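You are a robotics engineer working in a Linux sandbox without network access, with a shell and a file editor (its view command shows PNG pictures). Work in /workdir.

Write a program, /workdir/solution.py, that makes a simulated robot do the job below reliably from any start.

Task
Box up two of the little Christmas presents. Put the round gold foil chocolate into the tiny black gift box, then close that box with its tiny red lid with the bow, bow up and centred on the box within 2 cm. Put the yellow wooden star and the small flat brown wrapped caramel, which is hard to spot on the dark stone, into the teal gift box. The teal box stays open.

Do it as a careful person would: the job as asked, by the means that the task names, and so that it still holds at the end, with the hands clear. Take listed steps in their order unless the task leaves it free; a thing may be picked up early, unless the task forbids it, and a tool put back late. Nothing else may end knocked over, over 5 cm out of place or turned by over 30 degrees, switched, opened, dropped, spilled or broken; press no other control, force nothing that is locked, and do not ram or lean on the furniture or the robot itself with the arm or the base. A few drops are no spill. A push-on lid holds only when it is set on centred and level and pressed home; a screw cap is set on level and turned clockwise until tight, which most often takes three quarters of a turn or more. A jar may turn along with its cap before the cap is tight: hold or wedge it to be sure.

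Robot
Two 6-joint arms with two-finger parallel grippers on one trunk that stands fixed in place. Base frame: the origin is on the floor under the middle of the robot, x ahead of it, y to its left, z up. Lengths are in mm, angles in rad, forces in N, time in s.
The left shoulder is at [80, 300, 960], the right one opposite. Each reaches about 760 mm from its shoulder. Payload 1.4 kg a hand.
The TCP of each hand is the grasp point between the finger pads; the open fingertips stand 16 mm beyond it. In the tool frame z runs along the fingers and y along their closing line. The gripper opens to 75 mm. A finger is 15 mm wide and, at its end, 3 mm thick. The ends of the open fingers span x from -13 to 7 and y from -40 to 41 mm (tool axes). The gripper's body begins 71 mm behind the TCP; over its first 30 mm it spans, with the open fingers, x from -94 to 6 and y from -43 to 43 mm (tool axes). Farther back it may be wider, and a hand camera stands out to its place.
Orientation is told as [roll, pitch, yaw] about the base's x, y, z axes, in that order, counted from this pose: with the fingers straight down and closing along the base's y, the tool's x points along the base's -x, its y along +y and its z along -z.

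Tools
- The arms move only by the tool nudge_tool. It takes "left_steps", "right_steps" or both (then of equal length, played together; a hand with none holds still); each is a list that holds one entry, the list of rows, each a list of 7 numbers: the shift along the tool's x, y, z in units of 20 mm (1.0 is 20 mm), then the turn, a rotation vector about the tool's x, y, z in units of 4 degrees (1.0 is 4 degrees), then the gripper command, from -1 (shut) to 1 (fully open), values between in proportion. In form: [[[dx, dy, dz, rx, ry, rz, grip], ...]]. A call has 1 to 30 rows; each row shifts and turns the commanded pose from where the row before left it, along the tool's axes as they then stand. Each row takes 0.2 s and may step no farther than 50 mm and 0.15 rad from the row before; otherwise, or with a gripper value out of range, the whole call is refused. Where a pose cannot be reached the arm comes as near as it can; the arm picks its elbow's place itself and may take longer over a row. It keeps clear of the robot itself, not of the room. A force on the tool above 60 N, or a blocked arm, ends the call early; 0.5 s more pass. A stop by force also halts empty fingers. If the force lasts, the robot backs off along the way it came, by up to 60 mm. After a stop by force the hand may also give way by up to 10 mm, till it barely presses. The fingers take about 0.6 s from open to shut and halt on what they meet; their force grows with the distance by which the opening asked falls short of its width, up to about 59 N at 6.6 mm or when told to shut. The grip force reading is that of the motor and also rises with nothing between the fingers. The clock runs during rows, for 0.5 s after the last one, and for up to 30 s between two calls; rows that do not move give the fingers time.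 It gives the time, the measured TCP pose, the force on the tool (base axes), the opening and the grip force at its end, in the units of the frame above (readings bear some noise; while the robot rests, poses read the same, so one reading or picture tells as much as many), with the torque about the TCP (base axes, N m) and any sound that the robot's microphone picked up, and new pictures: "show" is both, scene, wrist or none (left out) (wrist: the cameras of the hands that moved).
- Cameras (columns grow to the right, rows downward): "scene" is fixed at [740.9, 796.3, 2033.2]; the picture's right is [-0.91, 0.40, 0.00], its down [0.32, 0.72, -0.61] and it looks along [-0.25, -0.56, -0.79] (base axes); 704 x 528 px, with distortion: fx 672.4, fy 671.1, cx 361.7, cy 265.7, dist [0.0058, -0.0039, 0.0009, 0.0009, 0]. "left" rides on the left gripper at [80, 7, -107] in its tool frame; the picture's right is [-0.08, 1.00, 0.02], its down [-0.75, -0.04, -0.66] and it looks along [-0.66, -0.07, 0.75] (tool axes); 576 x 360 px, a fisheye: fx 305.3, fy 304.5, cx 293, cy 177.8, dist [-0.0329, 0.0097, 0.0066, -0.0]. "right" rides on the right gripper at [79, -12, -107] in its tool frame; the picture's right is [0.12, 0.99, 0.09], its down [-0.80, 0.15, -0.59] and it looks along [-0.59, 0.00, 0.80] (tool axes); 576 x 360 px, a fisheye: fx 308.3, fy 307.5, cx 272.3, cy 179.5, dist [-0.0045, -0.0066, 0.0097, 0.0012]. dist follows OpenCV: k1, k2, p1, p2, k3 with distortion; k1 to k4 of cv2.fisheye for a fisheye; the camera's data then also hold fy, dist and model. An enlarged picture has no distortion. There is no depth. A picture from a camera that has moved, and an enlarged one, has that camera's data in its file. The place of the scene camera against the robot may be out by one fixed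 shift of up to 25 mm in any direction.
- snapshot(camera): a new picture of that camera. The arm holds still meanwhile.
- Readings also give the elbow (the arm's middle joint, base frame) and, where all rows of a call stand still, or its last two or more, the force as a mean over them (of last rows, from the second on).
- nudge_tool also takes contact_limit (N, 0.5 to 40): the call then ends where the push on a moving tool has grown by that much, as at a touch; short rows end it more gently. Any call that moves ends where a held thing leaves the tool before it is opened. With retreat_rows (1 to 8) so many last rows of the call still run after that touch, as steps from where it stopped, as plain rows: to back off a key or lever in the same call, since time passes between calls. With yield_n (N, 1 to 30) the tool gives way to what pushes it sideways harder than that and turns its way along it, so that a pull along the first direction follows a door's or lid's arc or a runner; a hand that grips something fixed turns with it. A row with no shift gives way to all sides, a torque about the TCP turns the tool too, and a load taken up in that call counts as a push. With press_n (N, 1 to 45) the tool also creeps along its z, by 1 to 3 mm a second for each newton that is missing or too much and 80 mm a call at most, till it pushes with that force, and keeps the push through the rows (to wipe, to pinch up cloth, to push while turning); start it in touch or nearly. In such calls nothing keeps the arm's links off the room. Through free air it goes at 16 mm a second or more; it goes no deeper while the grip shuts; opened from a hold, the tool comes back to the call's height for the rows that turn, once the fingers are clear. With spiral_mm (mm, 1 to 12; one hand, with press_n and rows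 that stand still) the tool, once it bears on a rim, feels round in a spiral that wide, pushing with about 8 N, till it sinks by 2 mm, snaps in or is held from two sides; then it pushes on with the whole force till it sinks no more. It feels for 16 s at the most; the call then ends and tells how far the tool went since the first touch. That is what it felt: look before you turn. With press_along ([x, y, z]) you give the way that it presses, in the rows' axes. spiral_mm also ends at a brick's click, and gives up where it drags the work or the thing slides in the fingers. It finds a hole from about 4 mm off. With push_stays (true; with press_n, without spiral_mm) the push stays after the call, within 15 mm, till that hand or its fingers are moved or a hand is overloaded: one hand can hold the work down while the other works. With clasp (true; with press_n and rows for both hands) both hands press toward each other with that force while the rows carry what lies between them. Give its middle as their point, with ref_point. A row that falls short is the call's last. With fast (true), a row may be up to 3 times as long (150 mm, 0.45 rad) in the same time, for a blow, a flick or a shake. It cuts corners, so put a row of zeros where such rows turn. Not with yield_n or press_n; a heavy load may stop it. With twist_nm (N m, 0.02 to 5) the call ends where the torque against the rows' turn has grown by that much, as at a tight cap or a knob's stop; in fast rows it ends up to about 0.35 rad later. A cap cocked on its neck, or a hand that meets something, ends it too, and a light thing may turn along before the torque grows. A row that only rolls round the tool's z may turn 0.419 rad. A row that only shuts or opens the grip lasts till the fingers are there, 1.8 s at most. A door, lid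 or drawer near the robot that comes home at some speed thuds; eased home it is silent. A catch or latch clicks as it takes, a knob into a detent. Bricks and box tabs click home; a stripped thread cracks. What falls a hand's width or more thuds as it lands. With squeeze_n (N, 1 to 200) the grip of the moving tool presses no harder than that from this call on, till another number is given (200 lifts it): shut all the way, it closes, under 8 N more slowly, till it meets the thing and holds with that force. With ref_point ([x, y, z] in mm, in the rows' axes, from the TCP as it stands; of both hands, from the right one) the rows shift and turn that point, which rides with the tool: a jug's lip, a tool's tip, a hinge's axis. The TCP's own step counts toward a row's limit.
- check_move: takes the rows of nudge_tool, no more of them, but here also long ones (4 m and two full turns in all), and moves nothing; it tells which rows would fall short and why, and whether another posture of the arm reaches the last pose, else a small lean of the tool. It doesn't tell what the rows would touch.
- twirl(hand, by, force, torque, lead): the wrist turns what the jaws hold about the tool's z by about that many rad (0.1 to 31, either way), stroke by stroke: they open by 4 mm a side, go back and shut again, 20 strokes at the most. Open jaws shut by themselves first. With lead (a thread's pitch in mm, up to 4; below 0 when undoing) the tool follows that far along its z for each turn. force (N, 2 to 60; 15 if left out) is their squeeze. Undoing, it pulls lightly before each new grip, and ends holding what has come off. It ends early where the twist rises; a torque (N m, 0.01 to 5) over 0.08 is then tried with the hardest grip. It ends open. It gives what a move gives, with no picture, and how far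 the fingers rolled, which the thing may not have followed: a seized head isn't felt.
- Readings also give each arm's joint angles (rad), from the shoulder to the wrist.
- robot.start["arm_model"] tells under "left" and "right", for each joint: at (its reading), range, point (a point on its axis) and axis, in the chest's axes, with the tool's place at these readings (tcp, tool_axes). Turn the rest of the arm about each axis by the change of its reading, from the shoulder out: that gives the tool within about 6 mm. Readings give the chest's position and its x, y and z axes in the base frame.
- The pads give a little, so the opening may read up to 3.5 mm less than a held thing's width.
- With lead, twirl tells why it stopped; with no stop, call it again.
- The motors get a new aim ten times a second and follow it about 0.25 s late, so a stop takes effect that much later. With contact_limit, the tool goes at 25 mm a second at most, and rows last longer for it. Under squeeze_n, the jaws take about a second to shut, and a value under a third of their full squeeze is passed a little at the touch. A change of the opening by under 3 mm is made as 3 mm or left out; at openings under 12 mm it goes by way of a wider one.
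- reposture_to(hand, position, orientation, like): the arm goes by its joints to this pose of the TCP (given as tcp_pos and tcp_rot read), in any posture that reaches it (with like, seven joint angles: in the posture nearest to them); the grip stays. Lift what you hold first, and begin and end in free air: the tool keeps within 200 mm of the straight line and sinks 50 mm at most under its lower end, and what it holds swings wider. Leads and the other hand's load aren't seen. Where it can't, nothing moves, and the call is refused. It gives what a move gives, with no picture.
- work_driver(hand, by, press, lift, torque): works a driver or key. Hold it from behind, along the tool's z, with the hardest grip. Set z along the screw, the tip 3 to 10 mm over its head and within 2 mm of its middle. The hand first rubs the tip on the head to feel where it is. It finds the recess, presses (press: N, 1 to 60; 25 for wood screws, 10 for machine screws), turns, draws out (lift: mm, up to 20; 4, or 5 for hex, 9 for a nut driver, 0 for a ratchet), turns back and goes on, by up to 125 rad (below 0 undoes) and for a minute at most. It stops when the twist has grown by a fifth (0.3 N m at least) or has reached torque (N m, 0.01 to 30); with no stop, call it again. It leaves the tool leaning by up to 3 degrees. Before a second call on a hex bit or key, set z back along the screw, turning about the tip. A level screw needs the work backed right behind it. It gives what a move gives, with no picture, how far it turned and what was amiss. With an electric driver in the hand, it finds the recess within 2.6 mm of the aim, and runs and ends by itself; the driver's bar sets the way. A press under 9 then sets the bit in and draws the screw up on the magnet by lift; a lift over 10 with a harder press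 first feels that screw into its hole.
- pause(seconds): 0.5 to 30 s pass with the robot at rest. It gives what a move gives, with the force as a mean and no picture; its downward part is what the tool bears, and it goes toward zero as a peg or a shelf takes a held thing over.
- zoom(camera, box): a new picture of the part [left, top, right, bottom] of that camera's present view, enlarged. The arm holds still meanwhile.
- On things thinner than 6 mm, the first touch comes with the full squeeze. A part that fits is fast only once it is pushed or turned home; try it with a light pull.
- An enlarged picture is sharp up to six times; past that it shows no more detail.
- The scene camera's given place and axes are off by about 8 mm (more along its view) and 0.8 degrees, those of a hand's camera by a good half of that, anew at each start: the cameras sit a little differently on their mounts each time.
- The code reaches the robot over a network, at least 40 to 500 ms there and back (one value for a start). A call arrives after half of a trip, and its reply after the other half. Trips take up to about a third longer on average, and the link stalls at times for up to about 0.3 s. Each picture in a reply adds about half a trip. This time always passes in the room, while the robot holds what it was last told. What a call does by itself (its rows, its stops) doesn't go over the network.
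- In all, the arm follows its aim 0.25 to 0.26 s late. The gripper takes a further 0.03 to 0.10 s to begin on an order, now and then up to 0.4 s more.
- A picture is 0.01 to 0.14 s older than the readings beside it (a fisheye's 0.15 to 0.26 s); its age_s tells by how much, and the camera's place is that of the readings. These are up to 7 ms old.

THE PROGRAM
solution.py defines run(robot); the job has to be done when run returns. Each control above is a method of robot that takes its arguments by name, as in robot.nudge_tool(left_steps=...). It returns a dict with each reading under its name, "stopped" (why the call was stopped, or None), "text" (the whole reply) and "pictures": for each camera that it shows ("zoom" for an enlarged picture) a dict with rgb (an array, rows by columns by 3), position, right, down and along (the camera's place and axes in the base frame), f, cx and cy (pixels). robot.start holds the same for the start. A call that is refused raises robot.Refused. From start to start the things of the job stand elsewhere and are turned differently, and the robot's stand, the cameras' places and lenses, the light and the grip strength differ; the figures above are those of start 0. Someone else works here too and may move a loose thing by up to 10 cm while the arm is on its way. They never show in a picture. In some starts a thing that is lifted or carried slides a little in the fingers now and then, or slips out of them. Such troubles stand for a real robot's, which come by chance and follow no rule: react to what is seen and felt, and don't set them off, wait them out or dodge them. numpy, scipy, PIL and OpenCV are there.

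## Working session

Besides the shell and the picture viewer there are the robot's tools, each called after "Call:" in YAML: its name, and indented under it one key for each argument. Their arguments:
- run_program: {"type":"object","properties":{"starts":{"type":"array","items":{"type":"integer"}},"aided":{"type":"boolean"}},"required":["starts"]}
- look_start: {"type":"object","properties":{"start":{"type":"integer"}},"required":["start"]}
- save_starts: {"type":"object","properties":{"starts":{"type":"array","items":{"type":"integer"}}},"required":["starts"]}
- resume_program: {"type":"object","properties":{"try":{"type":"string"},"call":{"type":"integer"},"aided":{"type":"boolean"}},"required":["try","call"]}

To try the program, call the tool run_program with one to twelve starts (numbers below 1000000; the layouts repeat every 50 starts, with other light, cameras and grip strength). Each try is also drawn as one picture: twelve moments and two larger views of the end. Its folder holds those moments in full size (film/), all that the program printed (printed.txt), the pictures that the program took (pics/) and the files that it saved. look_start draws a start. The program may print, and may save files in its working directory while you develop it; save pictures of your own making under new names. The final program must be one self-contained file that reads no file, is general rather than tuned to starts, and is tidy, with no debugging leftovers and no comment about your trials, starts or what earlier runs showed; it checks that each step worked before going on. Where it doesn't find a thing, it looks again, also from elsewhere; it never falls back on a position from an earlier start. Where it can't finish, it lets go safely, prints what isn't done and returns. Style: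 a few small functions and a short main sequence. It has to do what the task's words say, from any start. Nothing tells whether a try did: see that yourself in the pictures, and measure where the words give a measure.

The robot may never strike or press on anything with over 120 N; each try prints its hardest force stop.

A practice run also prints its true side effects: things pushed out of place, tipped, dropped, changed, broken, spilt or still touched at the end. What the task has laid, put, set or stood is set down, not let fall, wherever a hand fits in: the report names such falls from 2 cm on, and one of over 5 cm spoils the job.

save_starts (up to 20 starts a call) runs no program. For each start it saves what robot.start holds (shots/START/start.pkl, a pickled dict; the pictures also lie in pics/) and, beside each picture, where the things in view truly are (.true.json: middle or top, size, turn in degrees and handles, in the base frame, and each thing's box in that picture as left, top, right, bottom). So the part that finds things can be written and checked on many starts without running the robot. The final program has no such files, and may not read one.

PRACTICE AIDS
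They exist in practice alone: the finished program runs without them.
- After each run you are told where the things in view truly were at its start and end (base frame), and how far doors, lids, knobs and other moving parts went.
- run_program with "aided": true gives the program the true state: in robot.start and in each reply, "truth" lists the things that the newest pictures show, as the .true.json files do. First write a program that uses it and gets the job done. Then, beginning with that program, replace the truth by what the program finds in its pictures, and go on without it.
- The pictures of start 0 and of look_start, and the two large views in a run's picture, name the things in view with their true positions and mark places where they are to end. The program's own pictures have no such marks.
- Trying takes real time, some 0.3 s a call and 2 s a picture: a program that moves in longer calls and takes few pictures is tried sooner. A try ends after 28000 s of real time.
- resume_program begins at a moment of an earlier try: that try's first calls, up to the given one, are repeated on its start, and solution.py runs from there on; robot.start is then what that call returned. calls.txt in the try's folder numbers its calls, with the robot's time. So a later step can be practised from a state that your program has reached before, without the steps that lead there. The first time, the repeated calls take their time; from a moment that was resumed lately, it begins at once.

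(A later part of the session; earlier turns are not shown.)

```bash
cd /workdir && sed -n 1,520p solution.py
```

```text
"""Box up the presents: the chocolate into the black box and the lid on it, the star and the caramel into the teal box.

The scene camera finds the things by their outlines. The hands' cameras match the grain of the stone against its
picture, which tells where the soft arms truly are. A thing is moved in one grasp, or by way of a free place where
another grasp is needed, and after every move a new survey shows what is left to do.
Lengths are in mm and angles in rad; a "place" is a 4 x 4 pose, with z = 0 on the counter.
"""
from dataclasses import dataclass, replace
from functools import cached_property

import cv2
import numpy as np
from numpy.linalg import inv, norm
from scipy import ndimage
from scipy.optimize import least_squares, minimize
from scipy.spatial import ConvexHull
from scipy.spatial.transform import Rotation

SHOULDER_OUT, UPPER_ARM, FOREARM, WRIST = 20.0, 264.0, 252.2, 74.0
WRIST_TO_TCP = np.array([44.0, 0.0, 166.3])
FINGERS_DOWN = np.diag([-1, 1, -1])                       # the tool's axes where its angles read zero
JOINT_RANGE = np.array([[-1.3, -1.0, 0.15, -1.2, -1.2, -2.04], [1.3, 1.6, 2.6, 1.75, 1.2, 2.04]])
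JOINT_SPARE = np.array([0.1, 0.1, 0.12, 0.04, 0.1, 0.04])
ARM_ERRORS = np.r_[np.full(6, 0.04), np.full(3, 30.0)]    # usual offsets of the joints and of the arm's foot
FULL_GAP = 75.0
GRASP_ROOM = 15.0                                         # how much wider than a thing the fingers open
TIP_HEIGHT = 3.0                                          # least height of a hand above the counter
LEANS = np.radians([-20, -10, 0, 10, 20, 28, 35, 41, 46, 50, 52, 54])
SLANTS = [-6, -3, -2, -1, 0, 1, 2, 3, 6]                  # of the closing line, in steps of a thing's own slant
LID_OFF = 10.0                                            # how far a lid may be off the middle of its box
MOVES = 9                                                 # for each thing, at the most
STAGING_COST = 4.0                                        # for setting a thing down on the way
FALL_COSTS = ([0, 16, 28, 47], [0, 2, 13, 47])            # for letting go that high where the hand does not fit in
DRAG_GAP, DRAG_LENGTH = 50.0, 45.0                        # for drawing a far thing nearer with one fingertip
PAD = np.array([-1.0, 0.0, 9.0])                          # the point between the pads that holds small things
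PARKED = (170, 470, 100)                                  # ahead, outward and up
OUTLOOKS = [(450, 380, 0.31, 0), (470, 210, 0.38, 0), (450, 40, 0.52, 0.44)]    # ahead, outward, lean and roll
WRIST_BOX = [108, 0, 468, 360]                            # the part of a hand camera's view that is enlarged
COUNTER_HEIGHT = 910.0                                    # a first guess, which the survey corrects
MAP_CORNER, MAP_SIZE = np.array([280.0, -660.0]), np.array([630.0, 1320.0])
GRAIN_CELL = 0.7                                          # mm for each cell of the map of the stone's grain
SLIDE, SLIDE_AND_TURN = np.eye(6)[:3], np.eye(6)[[0, 1, 5]]
MM_PER_STEP = np.repeat([1, 200], 3)                      # weighs a shift and a rotation vector alike


class Setback(Exception):
    """A step did not work, or something is not where it was."""


# ---------------------------------------------------------------- geometry

def pose(position=(0, 0, 0), axes=np.eye(3)):
    """A 4 x 4 pose, or a stack of them."""
    position, axes = np.asarray(position, float), np.asarray(axes)
    out = np.zeros(np.broadcast_shapes(position.shape[:-1], axes.shape[:-2]) + (4, 4))
    out[..., :3, :3], out[..., :3, 3], out[..., 3, 3] = axes, position, 1
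    return out


def turn(axis, angle):
    """The pose turned by an angle, or by each of many, about "x", "y" or "z"."""
    angle = np.asarray(angle, float)
    axes = Rotation.from_euler(axis, angle.reshape(-1, 1)).as_matrix()
    return pose(axes=axes.reshape(angle.shape + (3, 3)))


def upright(x, y, yaw, z=0.0):
    return pose(np.stack(np.broadcast_arrays(x, y, z), -1)) @ turn("z", yaw)


def raised(place, height):
    return pose((0, 0, height)) @ place


def shrunk(place, factor):
    return pose(place[:3, 3] / factor, place[:3, :3])


def heading(place):
    return np.arctan2(place[..., 1, 0], place[..., 0, 0])


def apart(one, other):
    return norm(one[:2, 3] - other[:2, 3])


def carry(place, points):
    """Points given in a pose's frame, or in each of many, as seen from outside."""
    return np.asarray(points, float) @ np.swapaxes(place[..., :3, :3], -1, -2) + place[..., None, :3, 3]


def shifted(place, step):
    """The pose moved by a shift and a rotation vector, both in outer axes."""
    return pose(place[:3, 3] + step[:3], Rotation.from_rotvec(step[3:]).as_matrix() @ place[:3, :3])


def step_between(start, end):
    twist = Rotation.from_matrix(end[..., :3, :3] @ np.swapaxes(start[..., :3, :3], -1, -2)).as_rotvec()
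    return np.concatenate([end[..., :3, 3] - start[..., :3, 3], twist], -1)


def grid(*values):
    return np.stack(np.meshgrid(*values, indexing="ij"), -1).reshape(-1, len(values))


def tool_pose(joints):
    """Forward kinematics, from the point of the first axis at shoulder height."""
    swing, shoulder, elbow, pitch, side, roll = np.moveaxis(joints, -1, 0)
    return (turn("z", swing) @ pose((SHOULDER_OUT, 0, 0)) @ turn("y", shoulder) @ pose((0, 0, UPPER_ARM))
            @ turn("y", elbow) @ pose((0, 0, FOREARM)) @ turn("y", pitch) @ pose((0, 0, WRIST))
            @ turn("x", -side) @ turn("z", roll) @ pose(WRIST_TO_TCP))


def joint_angles(tool, least_elbow=0.0):
    """Inverse of tool_pose for one or many poses; out of reach, the arm points toward them."""
    wrist = tool[..., :3, 3] - tool[..., :3, :3] @ WRIST_TO_TCP
    swing = np.arctan2(wrist[..., 1], wrist[..., 0])
    axes = (turn("z", -swing) @ tool)[..., :3, :3]
    slope = np.pi - np.arctan2(axes[..., 0, 2], -axes[..., 2, 2])
    out = np.hypot(wrist[..., 0], wrist[..., 1]) - SHOULDER_OUT - WRIST * np.sin(slope)
    up = wrist[..., 2] - WRIST * np.cos(slope)
    cosine = (out**2 + up**2 - UPPER_ARM**2 - FOREARM**2) / (2 * UPPER_ARM * FOREARM)
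    elbow = np.arccos(np.clip(cosine, -1, np.cos(least_elbow)))
    shoulder = np.arctan2(out, up) - np.arctan2(FOREARM * np.sin(elbow), UPPER_ARM + FOREARM * np.cos(elbow))
    side = np.arcsin(np.clip(axes[..., 1, 2], -1, 1))
    roll = np.arctan2(axes[..., 1, 0], axes[..., 1, 1])
    return np.stack([swing, shoulder, elbow, slope - shoulder - elbow, side, roll], -1)


# ---------------------------------------------------------------- shapes

@dataclass(eq=False)
class Shape:
    """A thing as convex parts, with its origin under its middle."""
    name: str
    parts: list
    tint: tuple            # weights on log red, green and blue that make it stand out from its ground
    period: float = np.pi  # the least turn that leaves it looking the same
    glossy: bool = False   # shows its tint only when seen from above
    sure: float = 0.45     # the outline score from which it counts as seen
    walls: list = None     # the solid parts of a hollow thing
    patch: "Shape" = None  # a part with a tint of its own that is easier to spot
    grips: list = ()       # x, y, heading of the hand, and the width between the pads
    slant: float = 0.0     # how far the closing line may comfortably slope
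    waist: float = 8.0     # how high the fingertips may be and still hold it
    squeeze: float = 14.0
    give: float = 0.0      # how much narrower it can get under that squeeze
    slack: float = 5.0     # how far they open to let go in a box

    @cached_property
    def corners(self):
        return np.vstack(self.parts)

    @cached_property
    def radius(self):
        return norm(self.corners[:, :2], axis=1).max()

    @cached_property
    def size(self):
        return np.r_[np.ptp(self.corners[:, :2], axis=0), self.corners[:, 2].max()]

    @cached_property
    def skin(self):
        return wire(self.parts, 6)

    @cached_property
    def tinted(self):
        return [self, self.patch] if self.patch else [self]

    def squashed(self, axis, width):
        """The shape pressed together to a width along an axis."""
        def press(shape):
            return shape and replace(shape, parts=[part @ matrix for part in shape.parts], patch=press(shape.patch))
        matrix = np.eye(3) - max(1 - width / np.ptp(self.corners @ axis), 0) * np.outer(axis, axis)
        return press(self)


def block(length, width, foot, top):
    return grid([-length / 2, length / 2], [-width / 2, width / 2], [foot, top])


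def ring(along, across, height, count=16):
    angle = np.arange(count) * 2 * np.pi / count
    return np.c_[along * np.cos(angle), across * np.sin(angle), np.full(count, height)]


def repeated(part, count):
    return list(carry(turn("z", np.arange(count) * 2 * np.pi / count), part))


def open_box(name, length, width, height, wall, **looks):
    ends = repeated(block(wall, width, 0, height) + ((length - wall) / 2, 0, 0), 2)
    sides = repeated(block(length, wall, 0, height) + (0, (width - wall) / 2, 0), 2)
    return Shape(name, [block(length, width, 0, height)], walls=[block(length, width, 0, 2), *ends, *sides], **looks)


def wire(parts, spacing):
    """Points along the edges of convex parts."""
    edges = [part[[face[i - 1], face[i]]] for part in parts for face in ConvexHull(part).simplices for i in range(3)]
    points = np.vstack([*parts, *(np.linspace(a, b, 2 + int(norm(a - b) / spacing)) for a, b in edges)])
    return points[np.unique(points // spacing, axis=0, return_index=True)[1]]


def placed(places, *but):
    """The parts of all the shapes at their places, but for some."""
    return [carry(place, part) for shape, place in places.items() if shape not in but for part in shape.parts]


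def overlap(shape, place, others):
    """What share of a shape would stand where the boxes among the others do."""
    return sum(np.all(abs(carry(inv(others[box]) @ place, shape.skin)[:, :2]) < box.size[:2] / 2, 1).mean()
               for box in others if box.walls)


def finger_parts(gap):
    """Both fingers in the tool frame, section by section from the tips."""
    cuts = [grid([back, 6.5], [gap / 2 + inner, gap / 2 + outer], [z]) for z, back, inner, outer in FINGER_CUTS]
    return [np.vstack(cuts[i:i + 2]) * (1, side, 1) for i in range(len(cuts) - 1) for side in (1, -1)]


def hand_points(gap):
    """Points all over a hand in the tool frame, for one gap or for each of many."""
    return HAND + np.multiply.outer(np.asarray(gap) / 2, HAND_SPREAD)


FINGER_CUTS = [(16, -5, 0, 2.6), (-10, -30, 1.0, 9.0), (-33, -52, 2, 20), (-54, -94, 3, 30), (-75, -94, 3, 30)]
FINGER = np.vstack([np.linspace((x0, a[3], a[0]), (x1, b[3], b[0]), 9) for a, b in zip(FINGER_CUTS, FINGER_CUTS[1:4])
                    for x0, x1 in ((6.5, 6.5), (a[1], b[1]))])
HOUSING = [grid([-100, 12], [-62, 62], [-100, -62]), grid([-130, 10], [-45, 45], [-200, -125]),
           carry(pose((89, 0, -114)) @ turn("y", -0.65), block(18, 62, -17.5, 17.5))]
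HAND = np.vstack([FINGER, FINGER * (1, -1, 1), wire(HOUSING, 16)])
HAND_SPREAD = np.outer(np.repeat([1, -1, 0], [len(FINGER), len(FINGER), len(HAND) - 2 * len(FINGER)]), (0, 1, 0))

STAR_POINT = [(x, y, z) for x, y in ((0, 0), (15.3, -11.1), (38, 0), (15.3, 11.1)) for z in (0, 16)]
ON_TWO_POINTS = upright(0, 8, np.pi / 2, 31) @ turn("y", -np.pi / 2)
DOME = np.vstack([ring(r, r, z) for r, z in ((9, 0), (11.5, 4), (11.5, 9), (9, 14), (4, 17.5))])
BOW = np.vstack([ring(r, 0.75 * r, z) for r, z in ((26.2, 10.3), (29.4, 12.6), (27.7, 16.4), (19, 20.4))])
WRAPPER = np.vstack([block(90, 16, 4, 8), block(40, 26, 0, 10), block(55, 10, 0, 18)])

BLACK_BOX = open_box("black box", 48, 34, 27, 2, tint=(-4, -4, 5))
TEAL_BOX = open_box("teal box", 100.5, 100.5, 62, 4, tint=(-4, 3, 1), period=np.pi / 2, sure=0.35)
CHOCOLATE = Shape("chocolate", [DOME], (3, 5, -8), 0.1, slant=0.19, waist=8.5,
                  grips=[(0, 0, yaw, 23) for yaw in np.arange(24) * np.pi / 12])
LID = Shape("lid", [block(48.5, 35.5, 4.2, 7.5), BOW], (1, -6, 4), sure=0.4, patch=Shape("bow", [BOW], (5, -5, 0)),
            grips=[(0, 0, i * np.pi / 2, (44, 58)[i % 2]) for i in range(4)], slant=0.06, waist=9,
            squeeze=1.5, give=14, slack=13)
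STAR = Shape("star", repeated(STAR_POINT, 5), (3, 3, -5), 0.4 * np.pi, slant=0.015, waist=9, squeeze=32,
             grips=[(-31 * np.cos(yaw), -31 * np.sin(yaw), yaw + flip, 44)
                    for yaw in np.arange(5) * 0.4 * np.pi for flip in (0, np.pi)])
STANDING_STAR = Shape("standing star", placed({STAR: ON_TWO_POINTS}), STAR.tint, sure=0.55,
                      grips=[(0, 0, 0, 16), (0, 0, np.pi, 16)])
CARAMEL = Shape("caramel", [WRAPPER], (14, -7, -10), glossy=True, sure=0.35, slant=0.05,
                grips=[(0, 0, 0, 26), (0, 0, np.pi, 26)])
BOX_OF = {CHOCOLATE: BLACK_BOX, LID: BLACK_BOX, STAR: TEAL_BOX, CARAMEL: TEAL_BOX}


# ---------------------------------------------------------------- pictures

@dataclass
class View:
    """A picture without distortion. Wholly black pixels count as unseen."""
    rgb: np.ndarray
    lens: np.ndarray
    place: np.ndarray

    @classmethod
    def of(cls, picture):
        lens = np.array([[picture["f"], 0, picture["cx"]], [0, picture["f"], picture["cy"]], [0, 0, 1]])
        axes = Rotation.from_matrix(np.c_[picture["right"], picture["down"], picture["along"]]).as_matrix()
        return cls(np.maximum(picture["rgb"], 1).astype(np.uint8), lens, pose(picture["position"], axes))

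    def moved(self, step):
        return replace(self, place=shifted(self.place, np.asarray(step)))

    def seen_from(self, frame):
        return replace(self, place=frame @ self.place)

    def project(self, points):
        ahead = (np.asarray(points) - self.place[:3, 3]) @ self.place[:3, :3] @ self.lens.T
        return ahead[..., :2] / np.maximum(ahead[..., 2:], 1)

    def ground(self, pixels):
        rays = np.c_[pixels, np.ones(len(pixels))] @ inv(self.lens).T @ self.place[:3, :3].T
        return self.place[:3, 3] - rays * (self.place[2, 3] / rays[:, 2:])

    def at_height(self, place, z):
        """The place at another height that lies on the same line of sight."""
        ray = self.place[:3, 3] - place[:3, 3]
        return pose(ray * (z - place[2, 3]) / ray[2]) @ place

    def sees(self, points):
        return ndimage.map_coordinates(self.rgb[..., 0], self.project(points).T[::-1], order=0) > 0

    def from_above(self, corner, size, cell):
        """The picture laid out on the counter, with x along rows and y down columns."""
        to_pixel = self.lens @ inv(self.place)[:3] @ [[cell, 0, corner[0]], [0, cell, corner[1]], [0, 0, 0], [0, 0, 1]]
        columns, rows = np.round(np.asarray(size) / cell).astype(int)
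        plan = cv2.warpPerspective(self.rgb, to_pixel, (columns, rows), flags=cv2.INTER_LINEAR | cv2.WARP_INVERSE_MAP)
        plan[to_pixel[2, 0] * np.arange(columns) + to_pixel[2, 1] * np.arange(rows)[:, None] < -to_pixel[2, 2]] = 0
        return plan

    def around(self, point, radius, cell):
        """A small square view centred on a point, where a pixel spans `cell` mm."""
        ray = (point - self.place[:3, 3]) @ self.place[:3, :3]
        axes = Rotation.from_euler("YX", [np.arctan2(ray[0], ray[2]), -np.arcsin(ray[1] / norm(ray))]).as_matrix()
        size = int(2 * radius / cell)
        lens = np.array([[norm(ray) / cell, 0, size / 2], [0, norm(ray) / cell, size / 2], [0, 0, 1]])
        fine = int(np.clip(np.ceil(self.lens[0, 0] / lens[0, 0]), 1, 4))
        shrink = np.array([[1, 0, (1 - fine) / 2], [0, 1, (1 - fine) / 2], [0, 0, fine]])
        rgb = cv2.warpPerspective(self.rgb, self.lens @ axes @ inv(lens) @ shrink, (size * fine,) * 2,
                                  flags=cv2.INTER_LINEAR | cv2.WARP_INVERSE_MAP).astype(np.float32)
        rgb[rgb == 0] = np.nan
        return View(cv2.resize(rgb, (size, size), interpolation=cv2.INTER_AREA), lens, self.place @ pose(axes=axes))

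    def silhouette(self, parts, place):
        mask = np.zeros(self.rgb.shape[:2], np.uint8)
        for part in parts:
            corners = np.clip(self.project(carry(place, part)), -8000, 8000)
            cv2.fillConvexPoly(mask, cv2.convexHull(np.round(corners * 16).astype(np.int32)), 1, shift=4)
        return mask

    def without(self, parts, place=pose(), margin=9):
        """The view with something that stands in the way blacked out."""
        hidden = cv2.dilate(self.silhouette(parts, place), np.ones((margin, margin)))
        return replace(self, rgb=self.rgb * (1 - hidden[..., None]))


def tones(view, part, place):
    """Log red, green and blue for each square millimetre of a part; NaN around it."""
    view = view.around(carry(place, part).mean(0), norm(np.ptp(part, axis=0)) / 2 + 3, 1.0)
    tone = np.log(cv2.GaussianBlur(view.rgb, (3, 3), 0) + 5)
    return np.where(view.silhouette([part], place)[..., None], tone, np.nan)


def colours(view, part, place):
    """Red and blue against green."""
    return tones(view, part, place) @ [[1, 0], [-1, -1], [0, 1]]


def area_of(colour, view, part, place):
    """How many square millimetres of a part show a colour."""
    alike = norm(colours(view, part, place) - colour, axis=2) < 0.2 + 0.25 * norm(colour)
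    return cv2.morphologyEx(np.uint8(alike), cv2.MORPH_OPEN, np.ones((3, 3))).sum()


def changed_area(before, after, part, place):
    """How many square millimetres of a part look different in two views of one camera."""
    differs = norm(tones(after, part, place) - tones(before, part, place), axis=2) > 0.4
    return cv2.morphologyEx(np.uint8(differs), cv2.MORPH_OPEN, np.ones((5, 5))).sum()


def unchanged(before, after, shape, place):
    """How alike the edges on a thing run in two views of one camera (0 to 1), or None if too little of it shows."""
    def directions(view):
        view = view.around(carry(place, shape.corners).mean(0), norm(shape.size) / 2 + 5, 1.0)
        down, across = np.gradient(cv2.GaussianBlur(np.log(view.rgb + 8), (5, 5), 0.9), axis=(0, 1))
        return np.sum((across + 1j * down)**2, 2)[cv2.dilate(view.silhouette(shape.parts, place), None) > 0]
    edges = np.array([directions(before), directions(after)])
    seen = np.isfinite(edges).all(0)
    one, other = edges[:, seen] / (abs(edges[:, seen]) + 0.003)
    return np.vdot(one, other).real / (norm(one) * norm(other)) if seen.mean() > 0.2 else None


def is_new(background, view, shape, place):
    """Whether a match can be the thing: what a view without it, if there is one, already shows is something else."""
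    return not background or (unchanged(background, view, shape, place) or 0) < 0.55


def crinkles(view, shape, place):
    """How many times more fine detail a view shows on a thing than around it, up to about twice."""
    view = view.around(carry(place, shape.corners).mean(0), shape.radius + 20, 0.7)
    grey, inside = np.log(view.rgb.mean(2) + 6), view.silhouette(shape.parts, place)
    detail = abs(cv2.GaussianBlur(grey, (5, 5), 0.9) - cv2.GaussianBlur(grey, (9, 9), 2.2))
    outside = cv2.dilate(inside, disc(22)) > cv2.dilate(inside, disc(10))
    return min(np.nan_to_num(np.nanmedian(detail[inside > 0]) / np.nanmedian(detail[outside])), 2.2)


def sample(image, pixels):
    return cv2.remap(image, pixels.astype(np.float32), None, cv2.INTER_LINEAR, borderValue=np.nan)


class Contrast:
    """Scores how well a shape's outline parts its own tint from the ground, near one place of a view."""

    def __init__(self, view, shape, place, leeway, reach):
        self.shape, cell = shape, reach / 2
        middle = carry(place, shape.corners).mean(0)
        self.view = view.around(middle, 1.15 * norm(shape.size) / 2 + leeway + 3 * reach, cell)
        self.tint = cv2.GaussianBlur(np.log(self.view.rgb + 5) @ np.float32(shape.tint), (5, 5), 1.1)

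    def outline(self, place, count):
        silhouette = self.view.silhouette(self.shape.parts, place)
        contours, _ = cv2.findContours(silhouette, cv2.RETR_EXTERNAL, cv2.CHAIN_APPROX_NONE)
        contours = [c[:, 0] for c in contours] or [np.zeros((1, 2))]
        points = np.vstack(contours)
        along = np.vstack([np.roll(c, -3, 0) - np.roll(c, 3, 0) for c in contours])
        inward = along[:, ::-1] * (1, -1) / (norm(along, axis=1, keepdims=True) + 1e-6)
        every = max(1, len(points) // count)
        return points[::every], inward[::every]

    def score(self, place, shifts=np.zeros((1, 2)), count=1000):
        """From 0 (nothing there) toward 1, for each shift of the outline in pixels."""
        points, inward = self.outline(place, count)
        points = points + shifts[:, None]
        rise = sample(self.tint, points + 2 * inward) - sample(self.tint, points - 2 * inward)
        seen = np.isfinite(rise).sum(1)
        return np.nansum(rise / (1 + abs(rise)), 1) / np.maximum(seen, 0.6 * len(inward))


def showing(views, shape, place):
    """How clearly the views show a shape at a place."""
    return np.mean([Contrast(view, part, place, 0, 1.5).score(place) for view in views for part in shape.tinted])


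def fit(views, shape, place, ways=SLIDE_AND_TURN, reaches=(3.0, 1.2, 0.5), leash=np.inf):
    """Refine a pose along some ways, each a shift and a rotation vector. Returns it with its score."""
    ways, start = np.asarray(ways) * np.repeat([1, 2 / norm(shape.size)], 3), place[:3, 3]

    def misfit(x):
        moved = shifted(place, x @ ways)
        return (norm(moved[:3, 3] - start) / leash)**2 - np.mean([judge.score(moved) for judge in judges])
    for reach in reaches:
        judges = [Contrast(view, part, place, 3 * reach, reach) for view in views for part in shape.tinted]
        simplex = np.vstack([np.zeros(len(ways)), reach * np.eye(len(ways))])
        best = minimize(misfit, simplex[0], method="Nelder-Mead",
                        options=dict(initial_simplex=simplex, xatol=0.1 * reach, fatol=0.01))
        place = shifted(place, best.x @ ways)
    return place, showing(views, shape, place)


def search(view, shape, spots, keep=5):
    """The best places and scores for a shape standing at any of the spots (x, y), best first."""
    if not len(spots):
        return []
    tile = 0.1 * norm(view.place[:3, 3] - np.r_[spots.mean(0), 0])
    tiles = np.floor((spots - spots.min(0)) / tile) @ (1, 1000)
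    yaws = np.linspace(0, shape.period, int(np.ceil(shape.period * shape.radius / 6)), endpoint=False)
    rough = []
    for key in np.unique(tiles):
        group = np.c_[spots[tiles == key], np.full(np.sum(tiles == key), shape.size[2] / 2)]
        middle = group.mean(0)
        judge = Contrast(view, shape.patch or shape, upright(*middle[:2], 0), tile, 3.0)
        shifts = judge.view.project(group) - judge.view.project(middle)
        scores = np.array([judge.score(upright(*middle[:2], yaw), shifts, 30) for yaw in yaws])
        yaw, spot = np.unravel_index(scores.argmax(), scores.shape)
        rough.append((upright(*group[spot, :2], yaws[yaw]), scores.max()))
    rough.sort(key=lambda found: -found[1])
    return sorted((fit([view], shape, place) for place, _ in rough[:keep]), key=lambda found: -found[1])


def best_sighting(views, shape, spots, background, misses):
    """The place that one view shows clearly and another bears out best, or None. The scene camera's comes first."""
    def merit(found):
        index, place, score = found
        others = [fit([view], shape, place, reaches=(3.0, 1.2), leash=15)[1]
                  for view in views[:index] + views[index + 1:] if view.sees(place[None, :3, 3])[0]]
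        return (score + 0.5 * max(others, default=0) + 0.3 * shape.glossy * crinkles(views[index], shape, place)
                - 0.1 * sum(apart(place, miss) < 25 for miss in misses))
    seen = [(index, place, score) for index, view in enumerate(views)
            for place, score in search(view, shape, spots[view.sees(spots), :2])
            if score > shape.sure + 0.05 and is_new(background, views[0], shape, place)]
    return max(seen, key=merit)[1] if seen else None


# ---------------------------------------------------------------- the counter

def grain(view, corner, size):
    """The stone's fine speckle seen from above, at even strength; 0 where unseen."""
    plan = view.from_above(corner, size, GRAIN_CELL)
    grey = np.log(plan.mean(2, dtype=np.float32) + 6)
    speckle = cv2.GaussianBlur(grey, (0, 0), 1.0) - cv2.GaussianBlur(grey, (0, 0), 3.5)
    speckle /= np.sqrt(cv2.GaussianBlur(speckle**2, (0, 0), 5)) + 0.004
    return speckle * cv2.erode(plan.all(2).astype(np.uint8), np.ones((13, 13)))


def match_grain(view, stone, leeway, patch=48, span=432):
    """Rows of x, y where the view puts a patch of stone and x, y where the map has it."""
    start = ((view.place[:2, 3] + 130 * view.place[:2, 2] - MAP_CORNER) / GRAIN_CELL).astype(int) - span // 2
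    seen = grain(view, MAP_CORNER + start * GRAIN_CELL, [span * GRAIN_CELL] * 2)
    known = cv2.warpAffine(stone, np.c_[np.eye(2), leeway - start], (span + 2 * leeway,) * 2)
    pairs = []
    for i, j in grid(*[np.arange(0, span - patch + 1, patch // 2)] * 2):
        piece, wide = seen[j:j + patch, i:i + patch], patch + 2 * leeway
        if np.mean(piece != 0) < 0.75:
            continue
        likeness = cv2.matchTemplate(known[j:j + wide, i:i + wide], piece, cv2.TM_CCORR) / patch**2
        _, peak, _, (x, y) = cv2.minMaxLoc(likeness)
        if peak > 0.12 and 0 < min(x, y) and max(x, y) < 2 * leeway:
            before, after = likeness[[y, y - 1], [x - 1, x]], likeness[[y, y + 1], [x + 1, x]]
            shift = np.array([x, y]) - leeway + (before - after) / (2 * (before + after) - 4 * peak)
            middle = MAP_CORNER + (start + (i, j) + (patch - 1) / 2) * GRAIN_CELL
            pairs.append([*middle, *(middle + shift * GRAIN_CELL)])
    return np.reshape(pairs, (-1, 4))


def register(view, stone, leeways, doubt):
    """Find a hand camera's place from the grain. Returns the view, points and their pixels, or None."""
    guess, spread = view, doubt / MM_PER_STEP
    for leeway in leeways:
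        pairs = match_grain(view, stone, leeway)
        if len(pairs) >= 8:
            model = cv2.estimateAffine2D if leeway > 20 else cv2.findHomography
            _, agree = model(pairs[:, :2].copy(), pairs[:, 2:].copy(), method=cv2.RANSAC,
                             ransacReprojThreshold=0.7 + leeway / 30, maxIters=20000)
            pairs = pairs[agree.ravel() > 0]
        if len(pairs) < 8:
            return None
        pixels, points = view.project(np.insert(pairs[:, :2], 2, 0, 1)), np.insert(pairs[:, 2:], 2, 0, 1)

        def misfit(step):
            return np.r_[(guess.moved(step).project(points) - pixels).ravel(), step / spread]
        view = guess.moved(least_squares(misfit, np.zeros(6), loss="soft_l1", x_scale=spread).x)
    return (view, points, pixels) if len(points) >= 14 else None


def disc(radius):
    return cv2.getStructuringElement(cv2.MORPH_ELLIPSE, (2 * int(radius) + 1,) * 2)


def on_map(layer, points):
```

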